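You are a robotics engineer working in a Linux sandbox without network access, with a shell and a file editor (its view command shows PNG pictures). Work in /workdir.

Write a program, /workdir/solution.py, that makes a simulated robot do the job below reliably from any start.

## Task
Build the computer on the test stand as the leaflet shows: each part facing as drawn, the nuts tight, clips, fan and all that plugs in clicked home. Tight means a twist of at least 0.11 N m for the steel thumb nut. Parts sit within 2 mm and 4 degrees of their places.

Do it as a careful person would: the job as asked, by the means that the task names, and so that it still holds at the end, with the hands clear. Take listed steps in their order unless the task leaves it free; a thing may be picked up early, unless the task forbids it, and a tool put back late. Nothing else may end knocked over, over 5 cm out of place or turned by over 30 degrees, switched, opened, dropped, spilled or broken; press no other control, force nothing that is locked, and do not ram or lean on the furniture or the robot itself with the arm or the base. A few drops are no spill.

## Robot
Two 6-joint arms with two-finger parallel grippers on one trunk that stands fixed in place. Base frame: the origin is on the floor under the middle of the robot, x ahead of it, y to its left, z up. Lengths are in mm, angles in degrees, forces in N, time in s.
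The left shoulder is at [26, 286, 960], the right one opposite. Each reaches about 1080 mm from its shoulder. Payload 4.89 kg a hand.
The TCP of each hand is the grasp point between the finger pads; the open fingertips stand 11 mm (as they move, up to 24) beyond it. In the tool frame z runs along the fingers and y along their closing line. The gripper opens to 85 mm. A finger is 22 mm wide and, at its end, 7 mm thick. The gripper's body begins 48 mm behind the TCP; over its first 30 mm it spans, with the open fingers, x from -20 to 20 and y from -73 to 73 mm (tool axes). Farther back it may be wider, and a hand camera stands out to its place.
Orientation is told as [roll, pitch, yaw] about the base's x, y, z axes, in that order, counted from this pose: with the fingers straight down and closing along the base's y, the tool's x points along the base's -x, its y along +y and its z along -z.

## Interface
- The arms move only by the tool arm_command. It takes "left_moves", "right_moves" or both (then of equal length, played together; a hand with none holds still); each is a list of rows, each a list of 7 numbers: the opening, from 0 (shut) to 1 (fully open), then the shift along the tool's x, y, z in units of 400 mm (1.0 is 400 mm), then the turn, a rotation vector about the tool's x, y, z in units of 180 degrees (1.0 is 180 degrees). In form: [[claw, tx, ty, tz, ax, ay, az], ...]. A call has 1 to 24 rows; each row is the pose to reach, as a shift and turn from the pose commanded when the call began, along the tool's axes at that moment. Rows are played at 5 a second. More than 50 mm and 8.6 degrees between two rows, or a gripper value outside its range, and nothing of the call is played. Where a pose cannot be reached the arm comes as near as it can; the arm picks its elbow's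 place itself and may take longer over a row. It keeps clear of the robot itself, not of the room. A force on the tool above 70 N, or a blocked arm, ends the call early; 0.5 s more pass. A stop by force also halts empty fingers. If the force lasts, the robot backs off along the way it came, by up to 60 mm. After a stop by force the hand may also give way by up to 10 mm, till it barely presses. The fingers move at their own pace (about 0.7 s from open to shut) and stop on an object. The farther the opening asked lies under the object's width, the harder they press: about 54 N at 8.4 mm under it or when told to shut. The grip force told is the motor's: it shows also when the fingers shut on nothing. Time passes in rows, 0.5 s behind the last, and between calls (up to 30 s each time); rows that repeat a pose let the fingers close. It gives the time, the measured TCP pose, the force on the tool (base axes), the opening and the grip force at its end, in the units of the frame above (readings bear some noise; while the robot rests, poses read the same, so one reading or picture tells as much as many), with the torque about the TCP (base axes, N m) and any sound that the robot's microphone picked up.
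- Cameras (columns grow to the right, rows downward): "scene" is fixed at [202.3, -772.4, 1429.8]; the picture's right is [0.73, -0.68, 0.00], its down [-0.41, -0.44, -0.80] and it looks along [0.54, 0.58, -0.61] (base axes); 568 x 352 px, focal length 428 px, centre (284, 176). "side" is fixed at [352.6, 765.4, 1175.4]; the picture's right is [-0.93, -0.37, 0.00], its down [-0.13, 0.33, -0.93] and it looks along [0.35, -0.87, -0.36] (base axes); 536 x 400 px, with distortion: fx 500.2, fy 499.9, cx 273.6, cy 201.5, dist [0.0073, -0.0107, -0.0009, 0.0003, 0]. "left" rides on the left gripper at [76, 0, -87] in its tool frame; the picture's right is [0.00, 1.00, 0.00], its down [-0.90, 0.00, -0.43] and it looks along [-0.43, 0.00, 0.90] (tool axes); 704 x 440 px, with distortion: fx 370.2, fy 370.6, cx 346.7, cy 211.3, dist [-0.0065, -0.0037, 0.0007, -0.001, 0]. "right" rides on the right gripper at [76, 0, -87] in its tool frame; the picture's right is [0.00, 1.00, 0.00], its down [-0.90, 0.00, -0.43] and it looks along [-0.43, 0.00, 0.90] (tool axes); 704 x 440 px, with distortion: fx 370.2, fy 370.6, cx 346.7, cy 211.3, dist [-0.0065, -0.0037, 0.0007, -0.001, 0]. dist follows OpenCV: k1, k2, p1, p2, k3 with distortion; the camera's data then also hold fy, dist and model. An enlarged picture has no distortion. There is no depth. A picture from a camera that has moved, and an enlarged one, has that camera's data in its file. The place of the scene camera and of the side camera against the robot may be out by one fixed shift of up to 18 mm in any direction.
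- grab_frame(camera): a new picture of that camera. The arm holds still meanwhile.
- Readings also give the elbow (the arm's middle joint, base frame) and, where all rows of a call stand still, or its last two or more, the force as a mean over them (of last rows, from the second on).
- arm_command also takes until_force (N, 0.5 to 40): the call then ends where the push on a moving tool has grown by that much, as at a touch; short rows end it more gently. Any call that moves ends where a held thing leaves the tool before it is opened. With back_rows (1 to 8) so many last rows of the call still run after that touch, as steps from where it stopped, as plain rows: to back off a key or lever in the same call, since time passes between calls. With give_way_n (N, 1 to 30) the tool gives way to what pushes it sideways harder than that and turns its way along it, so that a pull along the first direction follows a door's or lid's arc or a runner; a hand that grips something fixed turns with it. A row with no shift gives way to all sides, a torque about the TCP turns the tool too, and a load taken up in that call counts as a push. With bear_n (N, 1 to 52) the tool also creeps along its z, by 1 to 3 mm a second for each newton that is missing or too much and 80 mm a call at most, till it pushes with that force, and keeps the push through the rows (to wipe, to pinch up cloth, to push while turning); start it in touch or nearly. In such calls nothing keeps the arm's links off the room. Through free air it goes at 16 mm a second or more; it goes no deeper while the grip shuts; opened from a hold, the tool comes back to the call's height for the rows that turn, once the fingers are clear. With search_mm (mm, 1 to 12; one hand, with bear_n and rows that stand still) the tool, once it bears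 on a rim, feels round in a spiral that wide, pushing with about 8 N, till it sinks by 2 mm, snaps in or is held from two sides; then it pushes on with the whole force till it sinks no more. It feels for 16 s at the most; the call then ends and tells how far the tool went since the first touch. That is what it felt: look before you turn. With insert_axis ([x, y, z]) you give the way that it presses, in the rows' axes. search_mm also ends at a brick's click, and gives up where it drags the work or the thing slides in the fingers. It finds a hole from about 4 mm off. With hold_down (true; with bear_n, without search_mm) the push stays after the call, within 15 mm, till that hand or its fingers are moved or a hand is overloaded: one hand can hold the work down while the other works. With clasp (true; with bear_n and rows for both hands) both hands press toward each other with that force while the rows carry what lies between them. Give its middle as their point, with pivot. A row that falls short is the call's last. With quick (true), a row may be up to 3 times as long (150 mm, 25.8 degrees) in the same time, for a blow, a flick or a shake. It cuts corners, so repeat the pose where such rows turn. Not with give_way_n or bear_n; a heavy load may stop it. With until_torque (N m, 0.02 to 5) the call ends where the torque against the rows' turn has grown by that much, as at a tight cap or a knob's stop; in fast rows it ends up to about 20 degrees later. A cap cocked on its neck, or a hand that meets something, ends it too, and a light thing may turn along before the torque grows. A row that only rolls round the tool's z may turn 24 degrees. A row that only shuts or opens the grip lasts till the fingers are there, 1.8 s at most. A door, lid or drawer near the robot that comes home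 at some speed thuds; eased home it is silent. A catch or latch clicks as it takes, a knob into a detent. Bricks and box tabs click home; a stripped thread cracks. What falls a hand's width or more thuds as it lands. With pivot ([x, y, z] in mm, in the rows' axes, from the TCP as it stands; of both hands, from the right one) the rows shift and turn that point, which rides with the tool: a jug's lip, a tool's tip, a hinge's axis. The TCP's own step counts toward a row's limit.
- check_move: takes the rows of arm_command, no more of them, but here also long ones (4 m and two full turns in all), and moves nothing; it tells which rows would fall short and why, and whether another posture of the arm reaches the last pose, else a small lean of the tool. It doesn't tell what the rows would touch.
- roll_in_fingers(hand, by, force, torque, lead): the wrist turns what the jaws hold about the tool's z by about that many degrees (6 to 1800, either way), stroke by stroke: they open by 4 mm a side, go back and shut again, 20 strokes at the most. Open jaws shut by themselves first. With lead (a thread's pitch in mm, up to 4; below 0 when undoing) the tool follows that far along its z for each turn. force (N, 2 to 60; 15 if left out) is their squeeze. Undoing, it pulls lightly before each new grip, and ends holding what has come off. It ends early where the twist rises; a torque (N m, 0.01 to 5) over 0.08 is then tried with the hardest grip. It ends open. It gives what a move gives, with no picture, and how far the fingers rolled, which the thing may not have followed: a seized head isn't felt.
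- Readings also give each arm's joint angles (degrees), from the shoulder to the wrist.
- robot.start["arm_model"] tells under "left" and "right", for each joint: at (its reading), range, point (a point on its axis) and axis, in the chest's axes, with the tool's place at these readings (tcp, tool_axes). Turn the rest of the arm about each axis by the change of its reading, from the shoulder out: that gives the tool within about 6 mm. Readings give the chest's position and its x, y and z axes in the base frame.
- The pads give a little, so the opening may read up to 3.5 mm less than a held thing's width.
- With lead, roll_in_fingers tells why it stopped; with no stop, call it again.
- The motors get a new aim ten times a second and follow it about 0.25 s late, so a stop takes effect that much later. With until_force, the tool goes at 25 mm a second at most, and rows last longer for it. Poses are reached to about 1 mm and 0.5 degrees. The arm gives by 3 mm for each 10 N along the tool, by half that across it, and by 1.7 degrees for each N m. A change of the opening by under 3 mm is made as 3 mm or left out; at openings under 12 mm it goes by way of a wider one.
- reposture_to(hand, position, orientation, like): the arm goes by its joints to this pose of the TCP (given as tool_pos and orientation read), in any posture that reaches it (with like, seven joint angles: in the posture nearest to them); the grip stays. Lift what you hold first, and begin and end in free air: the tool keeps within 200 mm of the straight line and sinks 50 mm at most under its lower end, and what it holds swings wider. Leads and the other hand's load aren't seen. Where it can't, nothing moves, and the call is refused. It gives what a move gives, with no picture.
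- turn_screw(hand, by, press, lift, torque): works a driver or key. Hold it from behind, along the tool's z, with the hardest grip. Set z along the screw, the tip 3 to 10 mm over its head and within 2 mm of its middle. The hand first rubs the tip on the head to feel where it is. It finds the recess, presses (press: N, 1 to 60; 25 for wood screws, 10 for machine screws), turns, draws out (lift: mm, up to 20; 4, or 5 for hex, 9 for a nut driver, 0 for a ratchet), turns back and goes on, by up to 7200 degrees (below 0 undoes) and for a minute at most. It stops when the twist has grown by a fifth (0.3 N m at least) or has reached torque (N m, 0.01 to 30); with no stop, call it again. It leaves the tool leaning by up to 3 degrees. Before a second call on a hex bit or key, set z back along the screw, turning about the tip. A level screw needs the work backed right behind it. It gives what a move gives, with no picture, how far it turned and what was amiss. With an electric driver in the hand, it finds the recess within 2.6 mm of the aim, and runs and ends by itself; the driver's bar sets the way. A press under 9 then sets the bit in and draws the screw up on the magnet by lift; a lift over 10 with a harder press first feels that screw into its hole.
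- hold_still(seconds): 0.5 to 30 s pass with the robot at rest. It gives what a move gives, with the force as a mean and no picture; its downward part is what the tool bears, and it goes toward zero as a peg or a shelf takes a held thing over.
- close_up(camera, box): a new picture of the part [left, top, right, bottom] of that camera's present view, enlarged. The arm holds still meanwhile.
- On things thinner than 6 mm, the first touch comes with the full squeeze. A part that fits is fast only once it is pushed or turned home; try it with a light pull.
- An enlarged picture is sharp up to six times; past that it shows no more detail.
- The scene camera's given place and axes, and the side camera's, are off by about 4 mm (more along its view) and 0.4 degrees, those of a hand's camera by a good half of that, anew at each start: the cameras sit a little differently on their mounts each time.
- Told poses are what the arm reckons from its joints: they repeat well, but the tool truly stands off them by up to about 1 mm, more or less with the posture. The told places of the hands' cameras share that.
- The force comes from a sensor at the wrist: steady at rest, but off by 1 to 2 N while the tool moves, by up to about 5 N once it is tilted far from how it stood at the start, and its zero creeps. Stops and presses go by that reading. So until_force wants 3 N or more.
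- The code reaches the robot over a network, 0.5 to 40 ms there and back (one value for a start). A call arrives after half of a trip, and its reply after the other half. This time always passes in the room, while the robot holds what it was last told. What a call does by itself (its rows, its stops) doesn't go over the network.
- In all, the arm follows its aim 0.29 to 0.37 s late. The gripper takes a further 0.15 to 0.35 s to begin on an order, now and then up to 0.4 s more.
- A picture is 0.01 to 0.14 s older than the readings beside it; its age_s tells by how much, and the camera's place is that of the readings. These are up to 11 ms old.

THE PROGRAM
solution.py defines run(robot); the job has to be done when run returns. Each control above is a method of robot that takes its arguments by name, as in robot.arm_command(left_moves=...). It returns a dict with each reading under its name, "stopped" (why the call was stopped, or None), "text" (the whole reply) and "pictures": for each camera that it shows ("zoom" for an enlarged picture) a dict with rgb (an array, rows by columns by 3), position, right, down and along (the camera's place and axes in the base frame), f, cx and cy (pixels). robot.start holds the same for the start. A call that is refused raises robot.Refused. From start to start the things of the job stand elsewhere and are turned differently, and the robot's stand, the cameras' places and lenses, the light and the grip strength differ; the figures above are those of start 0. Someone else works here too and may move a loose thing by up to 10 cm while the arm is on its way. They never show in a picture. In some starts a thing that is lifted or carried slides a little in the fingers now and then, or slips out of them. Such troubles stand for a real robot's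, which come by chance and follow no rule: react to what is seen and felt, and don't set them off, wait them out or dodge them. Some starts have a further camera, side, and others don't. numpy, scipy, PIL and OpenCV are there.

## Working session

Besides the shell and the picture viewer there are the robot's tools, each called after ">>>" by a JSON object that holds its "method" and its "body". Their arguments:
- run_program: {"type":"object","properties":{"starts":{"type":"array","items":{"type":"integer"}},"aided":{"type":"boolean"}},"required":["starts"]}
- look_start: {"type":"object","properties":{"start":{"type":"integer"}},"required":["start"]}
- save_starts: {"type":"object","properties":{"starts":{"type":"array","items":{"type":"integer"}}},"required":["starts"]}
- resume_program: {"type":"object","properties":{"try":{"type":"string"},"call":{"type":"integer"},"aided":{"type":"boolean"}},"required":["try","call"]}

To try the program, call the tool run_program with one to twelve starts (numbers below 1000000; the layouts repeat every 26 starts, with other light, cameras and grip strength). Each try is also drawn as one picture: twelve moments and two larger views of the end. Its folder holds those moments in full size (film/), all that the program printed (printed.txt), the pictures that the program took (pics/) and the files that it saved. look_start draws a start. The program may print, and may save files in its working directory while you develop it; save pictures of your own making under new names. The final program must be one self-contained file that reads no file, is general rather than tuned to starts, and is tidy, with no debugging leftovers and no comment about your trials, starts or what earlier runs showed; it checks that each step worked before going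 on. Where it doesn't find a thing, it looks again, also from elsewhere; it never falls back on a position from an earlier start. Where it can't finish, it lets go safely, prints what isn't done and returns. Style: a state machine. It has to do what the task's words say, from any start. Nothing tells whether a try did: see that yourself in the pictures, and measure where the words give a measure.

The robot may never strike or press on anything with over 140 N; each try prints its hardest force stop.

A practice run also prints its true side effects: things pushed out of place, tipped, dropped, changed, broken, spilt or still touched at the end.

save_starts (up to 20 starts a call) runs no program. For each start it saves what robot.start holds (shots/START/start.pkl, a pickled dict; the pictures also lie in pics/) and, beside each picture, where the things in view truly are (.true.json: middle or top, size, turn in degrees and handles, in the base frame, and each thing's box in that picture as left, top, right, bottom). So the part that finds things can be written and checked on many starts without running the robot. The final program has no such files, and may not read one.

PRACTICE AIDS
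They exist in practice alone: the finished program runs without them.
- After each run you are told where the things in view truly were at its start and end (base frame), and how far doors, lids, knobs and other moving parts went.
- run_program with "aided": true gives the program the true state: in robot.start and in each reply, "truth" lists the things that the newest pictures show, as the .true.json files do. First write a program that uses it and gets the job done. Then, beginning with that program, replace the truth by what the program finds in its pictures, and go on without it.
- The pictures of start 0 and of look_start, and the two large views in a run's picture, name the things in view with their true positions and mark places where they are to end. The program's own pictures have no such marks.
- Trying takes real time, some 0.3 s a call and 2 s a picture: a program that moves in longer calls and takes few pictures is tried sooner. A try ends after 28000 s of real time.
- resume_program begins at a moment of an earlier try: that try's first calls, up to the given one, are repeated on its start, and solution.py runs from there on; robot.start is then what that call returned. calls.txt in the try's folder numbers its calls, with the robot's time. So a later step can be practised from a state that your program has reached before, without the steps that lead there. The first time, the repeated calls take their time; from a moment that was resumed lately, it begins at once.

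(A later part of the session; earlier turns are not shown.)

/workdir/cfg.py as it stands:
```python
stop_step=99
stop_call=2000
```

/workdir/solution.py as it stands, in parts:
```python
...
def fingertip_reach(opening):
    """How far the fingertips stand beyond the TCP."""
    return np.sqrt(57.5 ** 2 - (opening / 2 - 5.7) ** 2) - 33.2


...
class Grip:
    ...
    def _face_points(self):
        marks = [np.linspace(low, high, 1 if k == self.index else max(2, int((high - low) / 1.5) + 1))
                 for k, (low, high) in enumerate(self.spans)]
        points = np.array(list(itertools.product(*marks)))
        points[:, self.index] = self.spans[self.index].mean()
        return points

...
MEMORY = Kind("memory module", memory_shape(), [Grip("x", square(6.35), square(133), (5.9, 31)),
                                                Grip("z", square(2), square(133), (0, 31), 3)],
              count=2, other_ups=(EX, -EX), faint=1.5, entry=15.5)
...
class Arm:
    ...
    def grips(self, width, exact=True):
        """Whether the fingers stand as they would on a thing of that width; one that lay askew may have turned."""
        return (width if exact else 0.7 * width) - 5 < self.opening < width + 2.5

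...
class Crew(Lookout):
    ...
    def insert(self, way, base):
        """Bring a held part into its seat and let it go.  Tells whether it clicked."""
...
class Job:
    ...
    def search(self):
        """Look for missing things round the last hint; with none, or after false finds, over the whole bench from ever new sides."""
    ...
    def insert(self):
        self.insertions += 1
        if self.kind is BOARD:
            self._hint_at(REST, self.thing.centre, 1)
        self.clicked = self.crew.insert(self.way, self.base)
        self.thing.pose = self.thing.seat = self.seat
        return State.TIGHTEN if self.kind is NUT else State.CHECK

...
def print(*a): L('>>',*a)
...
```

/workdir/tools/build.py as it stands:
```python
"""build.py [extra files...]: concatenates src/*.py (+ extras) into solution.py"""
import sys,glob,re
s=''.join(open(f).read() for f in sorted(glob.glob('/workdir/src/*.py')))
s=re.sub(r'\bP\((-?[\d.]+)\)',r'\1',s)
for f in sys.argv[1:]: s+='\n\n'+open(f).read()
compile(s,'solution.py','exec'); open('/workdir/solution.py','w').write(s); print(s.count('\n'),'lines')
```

```bash
cd /workdir; cat src/m_plan.py
```

```text
# ----------------------------------------------------------------------------
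# Planning: which hand takes a part, how, and by what way it comes to its seat.
# ----------------------------------------------------------------------------

MOST_TILT = 66.0
HOVER, LIFT = 5.0, 35.0
AWKWARD, DEAD_END = 26.0, 120.0
NUT_WIDTH, LEAST_HOLD = 16.0, 6.6
# What is up as a nut is turned over in stages: it is stood on its rim, and then let go leaning, so that it falls flat.
NUT_STAGES = [unit(vec(1, 0, -0.2)), unit(vec(1, 0, 1.3))]
TURNS = Rotation.random(900, random_state=1).as_matrix()


def fingertip_heights(tools, widths):
    """How high the lowest corner of the fingertips stands at each tool pose."""
    x, y, z, height = np.moveaxis(tools[..., 2, :], -1, 0)
    return height + z * fingertip_reach(widths) - 11 * np.abs(x) - (widths / 2 + 9) * np.abs(y)


class Site:
    """Poses at which one hand may take a part or let it go, with what each grasp costs at each of them.

    Reach is worked out for all grasps at once, room only for those that come into question.
    At a tight site the fingers may graze things, and the hand makes do with less room.
    """

    def __init__(self, arm, grasps, poses, obstacles, floor, lift, retreat, tight=False):
        self.arm, self.grasps, self.obstacles, self.retreat = arm, grasps, obstacles, retreat
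        self.finger_gap, self.body_gap, self.spread = (-0.4, 1.0, 7.0) if tight else (0.6, 4.0, 13.0)
        self.tools = poses @ grasps.tools[:, None]
        tilts = angle_between(self.tools[..., :3, 2], -EZ)
        usable = (tilts < MOST_TILT) & (fingertip_heights(self.tools, grasps.widths[:, None]) > floor + self.finger_gap)
        tools = self.tools[usable]
        ease = np.min([arm.kinematics.ease(t) for t in (tools, shifted(tools, EZ * lift), backed(tools, retreat))], 0)
        self.costs = np.full(tilts.shape, np.inf)
        self.costs[usable] = np.where(ease > JOINT_MARGIN, (tilts[usable] / 25) ** 2 + 12 / np.maximum(ease, 1), np.inf)
        self.checked = np.zeros(len(tilts), bool)

    def check(self, rows):
        """Add what lack of room costs these grasps."""
        rows = rows[~self.checked[rows]]
        self.checked[rows] = True
        for width in np.unique(self.grasps.widths[rows]):
            alike = rows[self.grasps.widths[rows] == width]
            row, column = np.nonzero(np.isfinite(self.costs[alike]))
            if len(row):
                self.costs[alike[row], column] += self._room_costs(self.tools[alike[row], column], width)

    def _room_costs(self, tools, width):
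        costs = np.full(len(tools), np.inf)
        narrow = Boxes.at(finger_spans(width + 4, width), tools).gaps(self.obstacles, 3)
        fits = narrow > self.finger_gap
        if fits.any():
            tools, narrow = tools[fits], narrow[fits]
            wide = Boxes.at(finger_spans(min(width + 13, FULL_OPENING)), tools).gaps(self.obstacles, 1)
            hand, kinematics = body_spans(min(width + self.spread, FULL_OPENING)), self.arm.kinematics
            body = Boxes.joined([boxes for t in (tools, backed(tools, self.retreat))
                                 for boxes in (Boxes.at(hand, t), link_boxes(kinematics, kinematics.solve(t)))]).gaps(self.obstacles, 12)
            cramped = 4 / np.maximum(narrow, 0.8) + 8 * np.maximum(0.8 - narrow, 0) + 1.5 * (wide < 0.5) + 3 * np.maximum(4 - body, 0)
            costs[fits] = np.where(body > self.body_gap, cramped + 12 / np.maximum(body, 1), np.inf)
        return costs

    def tool(self, row):
        return self.tools[row, self.costs[row].argmin()]


def cheapest_grasps(sites, count=1, limit=np.inf):
    """The cheapest grasps that fit at all the sites, one of each group, as (cost, row)."""
    grasps, checked = sites[0].grasps, np.zeros(len(sites[0].checked), bool)
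    chunk = max(24, 240 // max(site.costs.shape[1] for site in sites))
    while True:
        totals = grasps.costs + sum(site.costs.min(1) for site in sites)
        order = np.argsort(totals)[:np.sum(totals < limit)]
        sure = order[checked[order]]
        leaders = sure[np.sort(np.unique(grasps.groups[sure], return_index=True)[1])][:count]
        bound = totals[leaders[-1]] if len(leaders) == count else limit
        rows = order[~checked[order] & (totals[order] + 2.3 * len(sites) < bound)][:chunk]
        if not len(rows):
            return [(totals[row], row) for row in leaders]
        checked[rows] = True
        for site in sites:
            site.check(rows)
            rows = rows[np.isfinite(site.costs[rows].min(1))]


class Way:
    """A hand's way to a part or with it: the tool's pose at its end, the grasp, and what all that follows costs.

    seats tells that it ends in the part's seat; shift is by how much the fingertips then move the part, from behind or on_top.
    """

    def __init__(self, cost, arm, tool, grasp, seats=False, shift=None, on_top=False):
        self.cost, self.arm, self.tool, self.grasp = cost, arm, tool, grasp
        self.seats, self.shift, self.on_top = seats, shift, on_top


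def cheapest(ways):
    return min((way for way in ways if way), key=lambda way: way.cost, default=None)


class Planner:
    """Finds ways in a scene; when pressed, it makes do with less room."""

    def __init__(self, scene, arms):
        self.scene, self.arms = scene, arms
        self.pressed = False

    def other(self, arm):
        return self.arms[arm is self.arms[0]]

    def pick_site(self, arm, thing, placed=None, tight=False, rough=None):
        """Each grasp's cost at a thing where it lies, or at another place; what failed on it before costs more."""
        poses = thing.pose[None] if rough else thing.kind.equals(thing.pose if placed is None else placed)
        site = Site(arm, rough or thing.kind.grasps, poses, self.scene.obstacles([thing]), self.scene.level,
                    LIFT / 2 if tight else LIFT, APPROACH, tight)
        site.costs += self._failures(site, thing)
        return site

    @staticmethod
    def _failures(site, thing):
        """What likeness to the grasps that have failed on a thing costs at a site."""
        misses = [distance(site.tools, tool) for tool in thing.failed_grasps]
        return sum(5 * np.exp(-(shift / 8) ** 2 - (turn / 25) ** 2) for shift, turn in misses)

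    def seat_sites(self, thing, seat):
        """Each arm's site at a seat; they are tight if no hand has room there, or if the job is pressed."""
        sites = {arm: self.seat_site(arm, thing, seat, thing.kind.grasps) for arm in self.arms}
        if self.pressed or not any(cheapest_grasps([site]) for site in sites.values()):
            return {arm: self.seat_site(arm, thing, seat, thing.kind.grasps, True) for arm in self.arms}
        return sites

    def seat_site(self, arm, thing, seat, grasps, tight=False):
        kind, rise = thing.kind, thing.kind.entry + HOVER + 8
        turns = pose(rotation=yaws(48)) if kind is NUT else kind.symmetries
        return Site(arm, grasps, shifted(seat, kind.drop * EZ) @ turns, self.scene.obstacles([thing]),
                    seat[2, 3] - 45, rise - kind.drop, rise, tight)

    @staticmethod
    def _way(cost, site, row, thing):
        grasps = site.grasps
        return Way(cost, site.arm, site.tool(row), Grasp(thing, inverse(grasps.tools[row]), grasps.widths[row], grasps.exact))

    def _direct(self, picks, seats, thing):
        best = None
        for pick in sorted(picks, key=lambda site: site.costs.min()):
            for cost, row in cheapest_grasps([pick, seats[pick.arm]], limit=best.cost if best else np.inf):
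                best = self._way(cost, pick, row, thing)
        return best

    def _free_spots(self, thing, up):
        return self.scene.free_spots(thing, up, [arm.kinematics.base for arm in self.arms])

    def _way_aside(self, thing, tight=False, rough=None):
        picks = [self.pick_site(arm, thing, None, tight, rough) for arm in self.arms]
        ways = [self._way(cost, site, row, thing) for site in picks for cost, row in cheapest_grasps([site], 10)]
        ways.sort(key=lambda way: way.cost)
        return next((way for way in ways if self.way_down(way.arm, way.grasp, way.tool @ way.grasp.hold)), None)

    def way_aside(self, thing):
        """The best way to take a thing up in order to lay it on a free spot; if need be a tight or rough grasp, or a nudge."""
        way = self._way_aside(thing)
        if not (way and way.cost < AWKWARD):
            way = cheapest([way, self._way_aside(thing, True)])
        if thing.kind is BOARD or (way and way.cost < AWKWARD):
            return way
        rough = rough_grasps(thing.kind.shape, thing.pose)
        if rough:
            rough.costs += 4 * len(thing.failed_grasps)
        return cheapest([way, rough and self._way_aside(thing, True, rough), self.way_to_nudge(thing)])

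    @staticmethod
    def _next_stage(thing, lain):
        """For a nut that is not upright, what is to be up when it is let go next, in a list."""
        return [up for up in NUT_STAGES if thing.kind is NUT and up[2] > lain[2, 2] + 0.45][:1]

    def way_to_turn(self, thing):
        """The best way to take up a nut that is not upright, so that it can be turned by a stage."""
        ways = []
        for up, arm in itertools.product(self._next_stage(thing, thing.pose), self.arms):
            pick = self.pick_site(arm, thing)
            spots = shifted(self._free_spots(thing, up)[0].reshape(-1, SPOT_YAWS, 4, 4)[::9].reshape(-1, 4, 4), 3.5 * EZ)
            down = Site(arm, NUT.grasps, spots, self.scene.obstacles([thing]), self.scene.level, 20, 20)
            ways += [self._way(cost, pick, row, thing) for cost, row in cheapest_grasps([pick, down])]
        return cheapest(ways)

    def _free_shifts(self, thing):
        """The shifts over the bench in which a thing meets nothing, as (what they and the pick after them cost, shift).

        Where the bench is free under it, the thing will lie flat afterwards.
        """
        shape, obstacles, flat = thing.kind.shape, self.scene.obstacles([thing]), levelled(thing.kind, thing.pose)
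        flat = shifted(flat, (self.scene.level - apply(flat, shape.vertices)[:, 2].min()) * EZ)

        def room(placed, shifts):
            return Boxes.at(shape.hull, shifted(placed, shifts + 2 * EZ), 0).gaps(obstacles, 2)[0]

        ways = direction(heading(self.scene.stand.pose[:3, 0]) + np.arange(0, 360, 22.5))
        for shift in np.concatenate([span * ways for span in (12, 25, 50, 85, 130)]):
            inside = all(low < x < high for x, (low, high) in zip(self.scene.local(thing.centre + shift), FREE_BENCH[:2]))
            if inside and room(thing.pose, np.outer(np.linspace(0, 1, 16), shift)) > room(thing.pose, 0) - 1:
                placed = shifted(flat if room(flat, shift) > 0 else thing.pose, shift)
                picks = [self.pick_site(arm, thing, placed) for arm in self.arms]
                yield min([cost for site in picks for cost, _ in cheapest_grasps([site])] + [60]) + length(shift) / 20, shift

    def way_to_nudge(self, thing):
        """The best way to push or drag a thing, with shut fingertips, to where a hand gets at it more easily.

        Fingertips may slide on a smooth top, so each failure makes dragging dearer.
        """
        foot = thing.centre * (1, 1, 0) + apply(thing.pose, thing.kind.shape.vertices)[:, 2].min() * EZ
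        obstacles, ways = self.scene.obstacles([thing]), []
        shifts = sorted(self._free_shifts(thing), key=lambda choice: choice[0])
        for (onward, shift), on_top in itertools.product(shifts, (False, True)):
            basic = 6 + onward / 2 + 12 * on_top * len(thing.failed_grasps)
            if (on_top and length(shift) > 100) or (ways and basic + 4 + 2 * on_top > cheapest(ways).cost):
                continue
            frame = pose(foot, rot(EZ, heading(shift)))
            tips, stroke = nudges(thing.kind.shape, inverse(frame) @ thing.pose, on_top), shift + 4 * unit(shift)
            for arm in self.arms:
                sites = [Site(arm, tips, shifted(frame, share * stroke)[None], obstacles, foot[2], 0, 25, True)
                         for share in (0, 0.33, 0.67, 1)]
                sites[0].costs += 6 * self._failures(sites[0], thing)
                ways += [Way(basic + cost / 4, arm, sites[0].tool(row), None, shift=stroke, on_top=on_top)
                         for cost, row in cheapest_grasps(sites)]
        return cheapest(ways)

    def way_to_seat(self, thing, seat):
        """The best way to take a thing up so that it reaches its seat, directly or by way of the other hand."""
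        picks = [self.pick_site(arm, thing) for arm in self.arms]
        seats = self.seat_sites(thing, seat)
        best = self._direct(picks, seats, thing)
        if thing.kind in (BOARD, NUT) or (best and best.cost < AWKWARD):
            return best
        for pick in picks:
            givers = cheapest_grasps([pick], 70)
            takers = self._takers(seats[self.other(pick.arm)], thing) if givers else []
            for cost, row in givers:
                if not takers or (best and cost + takers[0][0] + 4 > best.cost):
                    break
                way = self._way(cost, pick, row, thing)
                meeting = self._handover(pick.arm, way.grasp, takers, best.cost - cost if best else np.inf)
                if meeting:
                    way.cost += meeting.cost
                    best = cheapest([best, way])
        return best

    def way_on(self, arm, seat):
        """Where a held thing goes next on its way to a seat: into it, to the other hand, or down for a better grasp."""
        grasp = arm.grasp
        passable = grasp.exact and grasp.thing.kind not in (BOARD, NUT)
        way = self.way_in(arm, grasp, seat) if grasp.exact else None
        if passable and not (way and way.cost < AWKWARD):
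            way = cheapest([way, self.way_over(arm, seat)])
        way = way or self.way_down(arm, grasp, grasp.thing.pose, seat)
        if passable and not (way and way.cost < DEAD_END):
            return self.way_over(arm, seat, and_back=True) or way
        return way

    def way_in(self, arm, grasp, seat):
        """The tool's pose at the seat for a grasp that is had already."""
        site = self.seat_site(arm, grasp.thing, seat, Grasps.single(inverse(grasp.hold), grasp.width), True)
        return cheapest(Way(cost, arm, shifted(site.tool(0), -grasp.thing.kind.drop * EZ), grasp, True)
                        for cost, _ in cheapest_grasps([site]))

    def _ways_down(self, arm, grasp, up):
        """For each yaw the best way to a free spot, as (way, the thing's pose there); fingers that stand out let it fall a little."""
        thing = grasp.thing
        spots, costs = self._free_spots(thing, up)
        if not len(spots):
            return []
        grounds = np.min(spots[:, 2, :3] @ thing.kind.shape.vertices.T, axis=1) + spots[:, 2, 3]
        falls = np.maximum(grounds + 0.3 - fingertip_heights(spots @ inverse(grasp.hold), grasp.width), 0)
        site = Site(arm, Grasps.single(inverse(grasp.hold), grasp.width), shifted(spots, falls[:, None] * EZ),
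                    self.scene.obstacles([thing]), self.scene.level, 20, 20, True)
        site.check(np.arange(1))
        costs = np.where(falls < 15, site.costs[0] + costs + falls, np.inf)
        best = costs.reshape(-1, SPOT_YAWS).argmin(0) * SPOT_YAWS + np.arange(SPOT_YAWS)
        return [(Way(costs[k], arm, site.tools[0, k], grasp), spots[k]) for k in best if np.isfinite(costs[k])]

    def way_down(self, arm, grasp, lain, seat=None):
        """The way to a free spot where a held thing will lie as it has lain, and from which it best gets to a seat.

        A nut that is not upright is turned by a stage, if its grasp allows that.
        """
        thing, up = grasp.thing, grasp.thing.kind.side_up(lain)
        ups = [up, lain[2, :3]] if grasp.exact and angle_between(up, lain[2, :3]) > 8 else [lain[2, :3], up]
        stage = self._next_stage(thing, lain)
        ways = next(filter(None, (self._ways_down(arm, grasp, side) for side in stage + ups)), [])
        if seat is not None and not stage:
            seats = self.seat_sites(thing, seat)
            for way, spot in ways:
                picks = [self.pick_site(user, thing, spot) for user in self.arms]
                onward = self._direct(picks, seats, thing)
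                way.cost += min(onward.cost, 60) if onward else DEAD_END + self._unhandiness(picks, spot, seat, thing)
        return cheapest(way for way, _ in ways)

    @staticmethod
    def _unhandiness(picks, placed, seat, thing):
        """For a thing with no direct way to its seat: how hard it is to take up, or for the board, how far it has yet to turn."""
        if thing.kind is BOARD:
            return distance(placed, seat)[1] / 4
        return min([cost for site in picks for cost, _ in cheapest_grasps([site])] + [DEAD_END])

    def way_over(self, giver, seat, and_back=False):
        """The other hand's way to take over what the giver holds, to fit it or to give it back in a better grasp.

        The way's tool pose fixes where the two hands meet.
        """
        thing = giver.grasp.thing
        takers = self._takers(self.seat_sites(thing, seat)[giver if and_back else self.other(giver)], thing)
        return self._handover(giver, giver.grasp, self._go_betweens(takers, thing) if and_back and takers else takers)

    def _go_betweens(self, takers, thing):
        """Grasps from which one of the takers can take over, in the takers' form."""
        grasps = thing.kind.grasps
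        order = np.argsort(grasps.costs)
        rows = order[np.unique(grasps.groups[order], return_index=True)[1]]
        tools, widths = grasps.tools[rows], grasps.widths[rows]
        onward = [cost + self._crowding(Grasp(thing, inverse(tool), width), tools, widths) for cost, tool, width in takers[:24:3]]
        return list(zip(grasps.costs[rows] + np.min(onward, 0), tools, widths))

    @staticmethod
    def _crowding(grasp, tools, widths):
        """What nearness to a hand in a grasp costs a second hand at tool poses in the thing's frame."""
        opened, costs = min(grasp.width + 14, FULL_OPENING), np.zeros(len(tools))
        first = Boxes.at(finger_spans(opened, grasp.width) + body_spans(opened), inverse(grasp.hold))
        for width in np.unique(widths):
            alike = widths == width
            gaps = Boxes.at(finger_spans(width + 14, width) + body_spans(width + 14), tools[alike]).gaps(first, 12)
            costs[alike] = np.where(gaps > 2.2, 16 / np.maximum(gaps, 1), np.inf)
        return costs

    @staticmethod
    def _takers(site, thing):
        """Grasps that fit at a seat, as (cost, tool in the thing's frame, width), the cheapest first."""
        return [(cost, like @ site.grasps.tools[row], site.grasps.widths[row])
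                for cost, row in cheapest_grasps([site], 240 // len(thing.kind.symmetries)) for like in thing.kind.symmetries]

    def _handover(self, giver, grasp, takers, limit=np.inf):
        if not takers:
            return None
        costs, tools, widths = map(np.array, zip(*takers))
        costs += self._crowding(grasp, tools, widths)
        for k in np.argsort(costs)[:4]:
            if costs[k] + 3 < limit:
                taking = Grasp(grasp.thing, inverse(tools[k]), widths[k])
                for cost, meeting in self._meeting(giver, grasp, taking):
                    return Way(costs[k] + cost, self.other(giver), meeting @ tools[k], taking)
        return None

    def _meeting(self, giver, giving, taking):
        """Yields (cost, pose of the thing) for places over the bench at which both hands can hold it."""
        taker, shape = self.other(giver), giving.thing.kind.shape
        hands = ((giver, inverse(giving.hold)), (taker, inverse(taking.hold)))
        tilts = np.array([angle_between(TURNS @ tool[:3, 2], -EZ) for _, tool in hands])
        turns = np.argsort(tilts.max(0))[:160]
        places, place_costs = self.scene.meeting_places()
        poses = pose(places[:, None] - TURNS[turns] @ shape.centre, TURNS[turns]).reshape(-1, 4, 4)
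        ease = np.min([arm.kinematics.ease(backed(poses @ tool, way)) for arm, tool in hands for way in (0, APPROACH + 10)], 0)
        costs = (place_costs[:, None] + (tilts.max(0)[turns] / 50) ** 2).ravel() + 25 / np.maximum(ease, 1)
        usable = np.flatnonzero(ease > 8)
        usable = usable[np.argsort(costs[usable])][:60]
        if not len(usable):
            return
        obstacles = self.scene.obstacles([giving.thing])
        postures = [arm.kinematics.solve(poses[usable] @ tool) for arm, tool in hands]
        apart = [arm.kinematics.solve(backed(poses[usable] @ tool, APPROACH + 10)) for arm, tool in hands]
        bodies = [giver.boxes(postures[0], giving.width + 14, giving), giver.boxes(apart[0], giving.width + 14),
                  taker.boxes(postures[1], taking.width + 14), taker.boxes(apart[1], taking.width + 14)]
        gaps = np.min([body.gaps(obstacles, 25) for body in bodies], 0)
        for k in np.flatnonzero(gaps > 20):
            links = [link_boxes(arm.kinematics, q[k:k + 1]) for (arm, _), q in zip(hands, postures)]
            if min(links[0].gaps(taker.boxes(postures[1][k], 40), 25)[0], links[1].gaps(giver.boxes(postures[0][k], 40), 25)[0]) > 20:
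                yield costs[usable[k]], poses[usable[k]]

    def _leaning_site(self, arm, thing, point, width, leans, sides, heights, count):
        """A site for fingertips over a point of a thing, leaning and shifted along their width, at many yaws.

        The pads always reach down to LEAST_HOLD over the point.
        """
        tools, costs = [], []
        for lean, side, height in itertools.product(leans, sides, heights):
            turn = rot(EY, lean) @ FINGERS_DOWN
            tips = vec(side + 5 * turn[0, 2], 0, height + 11 * abs(turn[2, 0]))
            across, _, beyond = (LEAST_HOLD * EZ - tips) @ turn
            if abs(across) < 11 and beyond < 0:
                tools.append(pose(tips - turn[:, 2] * fingertip_reach(width), turn))
                costs.append((side / 4) ** 2 + height / 2 + (lean / 20) ** 2)
        rows = np.arange(len(tools))
        grasps = Grasps(np.array(tools), np.full(len(rows), width), np.array(costs), rows)
        site = Site(arm, grasps, pose(point, yaws(count)), self.scene.obstacles([thing]), point[2] - 1, 14, 14, True)
        for chunk in np.array_split(rows, math.ceil(len(rows) / 5)):
            site.check(chunk)
        return site

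    def way_to_press(self, thing):
        """The best pose of shut fingers on the top of a thing that sits in its seat."""
        top = apply(thing.pose, EZ * thing.kind.shape.high[2])
        sites = [self._leaning_site(arm, thing, top, 0.0, range(-30, 31, 5), [0], [0], 24) for arm in self.arms]
        return cheapest(Way(cost, site.arm, site.tool(row), None) for site in sites for cost, row in cheapest_grasps([site]))

    def strokes(self, arm, nut):
        """The best arc over which a hand can turn a nut on its stud: (cost, tool at the arc's start, degrees)."""
        arcs = []
        for choices in (([0], [0], [2]), (range(-33, 34, 2), range(-9, 10, 3), (2, 3, 4))):
            site = self._leaning_site(arm, nut, nut.pose[:3, 3], NUT_WIDTH, *choices, 72)
            for stroke in (10, 15, 20, 30, 40, 60, 90, 135, 180, 270):
                worst = np.max([np.roll(site.costs, k, 1) for k in range(stroke // 5 + 1)], 0) + site.grasps.costs[:, None]
                arcs.append((worst.min() + 300 / stroke, site.tools.reshape(-1, 4, 4)[worst.argmin()], stroke))
            if min(arc[0] for arc in arcs) < 12:
                break
        return min(arcs, key=lambda arc: arc[0])
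```

```bash
cd /workdir; grep -n "pick" exp/wrap.py | cut -c1-400; grep -h "memory" runs/059_start7[02]/log.txt | grep -v "relocate\|discovered" | cut -c1-220 | head -30
```

```text
1:import pickle,time,re,sys,os,traceback,io,resource,builtins
18:            except s.Refused as e: L('REFUSED',name,e); pickle.dump((-1,name,str(e)),s.f); raise
21:            pickle.dump((D.n,name,r),s.f); s.f.flush()
94:class Pk(pickle.Pickler):
103:    class U(pickle.Unpickler):
121:        lay=cfg.get('layout') if robot.start['t']>0 else min(cfg['steps'],key=lambda k:np.abs(sig(pickle.load(open(f'/workdir/shots/{k}/start.pkl','rb')))-sig(robot.start)).sum())
131:            pickle.dump(robot.start,open('start.pkl','wb')); D.job=Job(robot); D.job.run()
[743] LOCATE memory module step 11 t=1756 cpu=40 
[747] PICK memory module step 11 t=1764 cpu=41 
[753] CARRY memory module step 11 t=1776 cpu=41 
[753] INSERT memory module step 11 t=1776 cpu=41 r3/t0/w6 in part [  0.  -19.   42.2][180.  -0. -90.]
[786] CHECK memory module step 11 t=1838 cpu=41 
[787] >> memory module fitted
[787] LOCATE memory module step 12 t=1838 cpu=41 
[791] PICK memory module step 12 t=1844 cpu=42 
[797] CARRY memory module step 12 t=1856 cpu=42 
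[797] INSERT memory module step 12 t=1856 cpu=42 r4/t0/w6 in part [-0.   0.  50.7][180.  -0. -90.]
[828] CHECK memory module step 12 t=1913 cpu=42 
[833] >> memory module fitted
[752] LOCATE memory module step 11 t=1751 cpu=43 
[756] PICK memory module step 11 t=1758 cpu=44 
[762] CARRY memory module step 11 t=1769 cpu=44 
[762] INSERT memory module step 11 t=1769 cpu=44 r3/t0/w6 in part [  0.  -19.   42.2][180.  -0. -90.]
[789] CHECK memory module step 11 t=1818 cpu=45 
[794] >> memory module fitted
[794] LOCATE memory module step 12 t=1825 cpu=45 
[798] PICK memory module step 12 t=1833 cpu=46 
[804] CARRY memory module step 12 t=1844 cpu=46 
[804] INSERT memory module step 12 t=1844 cpu=46 r4/t0/w6 in part [-0.   0.  50.7][180.  -0. -90.]
[836] CHECK memory module step 12 t=1902 cpu=46 
[841] >> memory module fitted
```

```bash
cd /workdir; for f in runs/0[3-5]*/log.txt; do grep -h "INSERT memory" $f | sed "s|^|$(basename $(dirname $f)) |"; done > /tmp/dimm.txt; wc -l /tmp/dimm.txt; python - <<'E'
import re,numpy as np,collections
import sys
sys.path.insert(0,'/workdir')
import solution as S
cnt=collections.Counter(); ex=collections.defaultdict(list)
g=S.MEMORY.grips[0]; pts=g._face_points()
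for l in open('/tmp/dimm.txt'):
    m=re.search(r'w(\d+) in part \[(.*?)\]\[(.*?)\]',l)
    if not m or m.group(1)!='6': continue
    p=np.array(m.group(2).split(),float); r=np.array(m.group(3).split(),float)
    from scipy.spatial.transform import Rotation as R
    ax=R.from_euler('xyz',r,degrees=True).as_matrix()
    loc=(pts-p)@ax
    under=abs(loc[:,0])<9.5
    if not under.any(): continue
    bite=round(float(S.fingertip_reach(6.35)-loc[under,2].min()),0)
    cnt[bite]+=1; ex[bite].append(l.split()[0])
print(sorted(cnt.items())); print({k:v for k,v in ex.items() if k<4})
E
```

```text
219 /tmp/dimm.txt
[(2.0, 1), (3.0, 6), (4.0, 10), (5.0, 84), (6.0, 1), (12.0, 1), (13.0, 81), (14.0, 14), (15.0, 3), (16.0, 9), (20.0, 9)]
{3.0: ['040_start37', '040_start37', '040_start37', '040_start40', '042_start9', '042_start9'], 2.0: ['040_start37']}
```

```bash
cd /workdir; for r in 040_start37 040_start40 042_start9; do echo $r; grep -h "memory\|>>" runs/$r/log.txt | grep -v "relocate\|discovered" | sed -n '/step 11/,/step 13/p' | grep "INSERT\|>>" | cut -c1-150 | head -24; done; grep -h "memory\|>>" runs/059_start112/log.txt | grep "PICK mem\|INSERT mem\|PASS_OVER mem\|>> " | sed -n '/step 11/,$p' | cut -c1-150 | head -50
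```

```text
040_start37
[774] INSERT memory module step 11 t=2066 cpu=75 r3/t0/w6 in part [  0.  -19.   42.2][180.  -0. -90.]
[806] >> memory module fitted
[816] INSERT memory module step 12 t=2145 cpu=77 r4/t0/w6 in part [-0.   0.  50.7][180.  -0. -90.]
[895] >> check: the memory module is not in its seat
[906] >> pick: the right arm was stopped: stopped in row 5 (right hand): the held thing left the tool; the commanded pose is now the measured one
[908] INSERT memory module step 12 t=2301 cpu=81 r3/t0/w6 in part [ 0.  0. 52.][180.  -0. -90.]
[915] >> insert: the memory module is not in the hand as it should be
[917] INSERT memory module step 12 t=2319 cpu=83 r3/t0/w6 in part [ 0.  0. 52.][180.  -0. -90.]
[924] >> insert: the memory module is not in the hand as it should be
[926] INSERT memory module step 12 t=2336 cpu=84 r3/t0/w6 in part [ 0.  0. 52.][180.  -0. -90.]
[997] >> check: the memory module is not in its seat
[1007] INSERT memory module step 12 t=2474 cpu=89 r3/t0/w6 in part [  0. -19.  53.][180.  -0. -90.]
[1044] >> memory module fitted
[1077] >> power module fitted
[1119] >> network card fitted
[1147] >> graphics card fitted
[1185] >> diagnostic card fitted
[1226] >> beeper fitted
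[1248] >> coin cell fitted
040_start40
[1174] INSERT memory module step 11 t=3242 cpu=106 r3/t0/w6 in part [  0.  -19.   42.2][180.  -0. -90.]
[1203] >> memory module fitted
[1215] INSERT memory module step 12 t=3319 cpu=108 r4/t0/w6 in part [-0.   0.  50.7][180.  -0. -90.]
[1295] >> check: the memory module is not in its seat
[1305] INSERT memory module step 12 t=3471 cpu=113 r3/t0/w6 in part [ 0.  0. 52.][180.  -0. -90.]
[1355] >> memory module fitted
[1393] >> power module fitted
[1435] >> network card fitted
[1478] >> graphics card fitted
[1515] >> diagnostic card fitted
[1556] >> beeper fitted
[1578] >> coin cell fitted
042_start9
[1167] PICK memory module step 11 t=2956 cpu=119 
[1175] INSERT memory module step 11 t=2971 cpu=119 r3/t0/w6 in part [  0.  -19.   42.2][180.  -0. -90.]
[1208] >> memory module fitted
[1212] PICK memory module step 12 t=3045 cpu=120 
[1218] INSERT memory module step 12 t=3057 cpu=120 r4/t0/w6 in part [-0.   0.  50.7][180.  -0. -90.]
[1260] >> check: the memory module is not in its seat
[1264] PICK memory module step 12 t=3140 cpu=122 
[1270] INSERT memory module step 12 t=3152 cpu=122 r4/t0/w6 in part [-0.   0.  50.7][180.  -0. -90.]
[1290] >> insert: the right arm was stopped: stopped in row 2 (right hand): the held thing left the tool; the commanded pose is now the measured one
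[1299] PICK memory module step 12 t=3215 cpu=131 
[1306] >> pick: the fingers did not shut on the part as planned
[1312] PICK memory module step 12 t=3240 cpu=131 
[1321] >> pick: the fingers did not shut on the part as planned
[1327] PICK memory module step 12 t=3268 cpu=132 
[1335] >> pick: the fingers did not shut on the part as planned
[1341] PICK memory module step 12 t=3294 cpu=132 
[1350] >> pick: the fingers did not shut on the part as planned
[1356] PICK memory module step 12 t=3322 cpu=133 
[1365] >> pick: the fingers did not shut on the part as planned
[1371] PICK memory module step 12 t=3350 cpu=133 
[1378] >> pick: the fingers did not shut on the part as planned
[1384] PICK memory module step 12 t=3376 cpu=135 
[1393] >> pick: the fingers did not shut on the part as planned
[1429] PICK memory module step 12 t=3475 cpu=142 
[1437] >> pick: the fingers met something on their way
[1459] PICK memory module step 12 t=3537 cpu=146 
[1469] >> pick: the fingers did not shut on the part as planned
[1493] PICK memory module step 12 t=3617 cpu=160 
[1502] >> pick: the fingers did not shut on the part as planned
[1508] PICK memory module step 12 t=3646 cpu=160 
[1515] >> pick: the fingers did not shut on the part as planned
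[1522] PICK memory module step 12 t=3677 cpu=161 
[1529] >> pick: the fingers did not shut on the part as planned
[1535] PICK memory module step 12 t=3703 cpu=162 
[1543] >> pick: the fingers did not shut on the part as planned
[1549] PICK memory module step 12 t=3730 cpu=163 
[1559] >> pick: the fingers did not shut on the part as planned
[1579] PICK memory module step 12 t=3794 cpu=166 
[1586] >> pick: the fingers did not shut on the part as planned
[1593] PICK memory module step 12 t=3827 cpu=167 
[1600] >> pick: the fingers did not shut on the part as planned
[1607] PICK memory module step 12 t=3859 cpu=169 
[1614] >> pick: the fingers did not shut on the part as planned
[1614] >> not done: memory module, power module, network card, graphics card, diagnostic card, beeper, coin cell
```

```bash
cd /workdir; python tools/build.py; cp solution.py old/clean_ctx22a.py; python -m pyflakes solution.py 2>&1 | head; python -c "import solution"; awk 'length>140' solution.py | wc -l; grep -n "open(\|pickle\|truth\|/workdir" solution.py | head; head -40 solution.py
```

```text
3402 lines
python3.13: No module named pyflakes
0
import enum
import functools
import itertools
import math
import re

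import cv2
import numpy as np
from scipy import ndimage
from scipy.spatial import ConvexHull
from scipy.spatial.transform import Rotation

# ----------------------------------------------------------------------------
# Geometry.  Poses are 4x4 matrices; lengths are in mm and angles in degrees.
# ----------------------------------------------------------------------------

EX, EY, EZ = np.eye(3)
FINGERS_DOWN = np.diag([-1.0, 1.0, -1.0])


def vec(*values):
    return np.array(values, float)


def length(v):
    return np.sqrt(np.einsum("...k,...k", v, v))


def unit(v):
    return v / np.maximum(length(v), 1e-12)[..., None]


def dot(a, b):
    return np.einsum("...k,...k", a, b)[..., None]


def rot_from_vector(v):
    """Rotation matrix of a rotation vector given in degrees."""
    return cv2.Rodrigues(np.radians(np.asarray(v, float)))[0]
```

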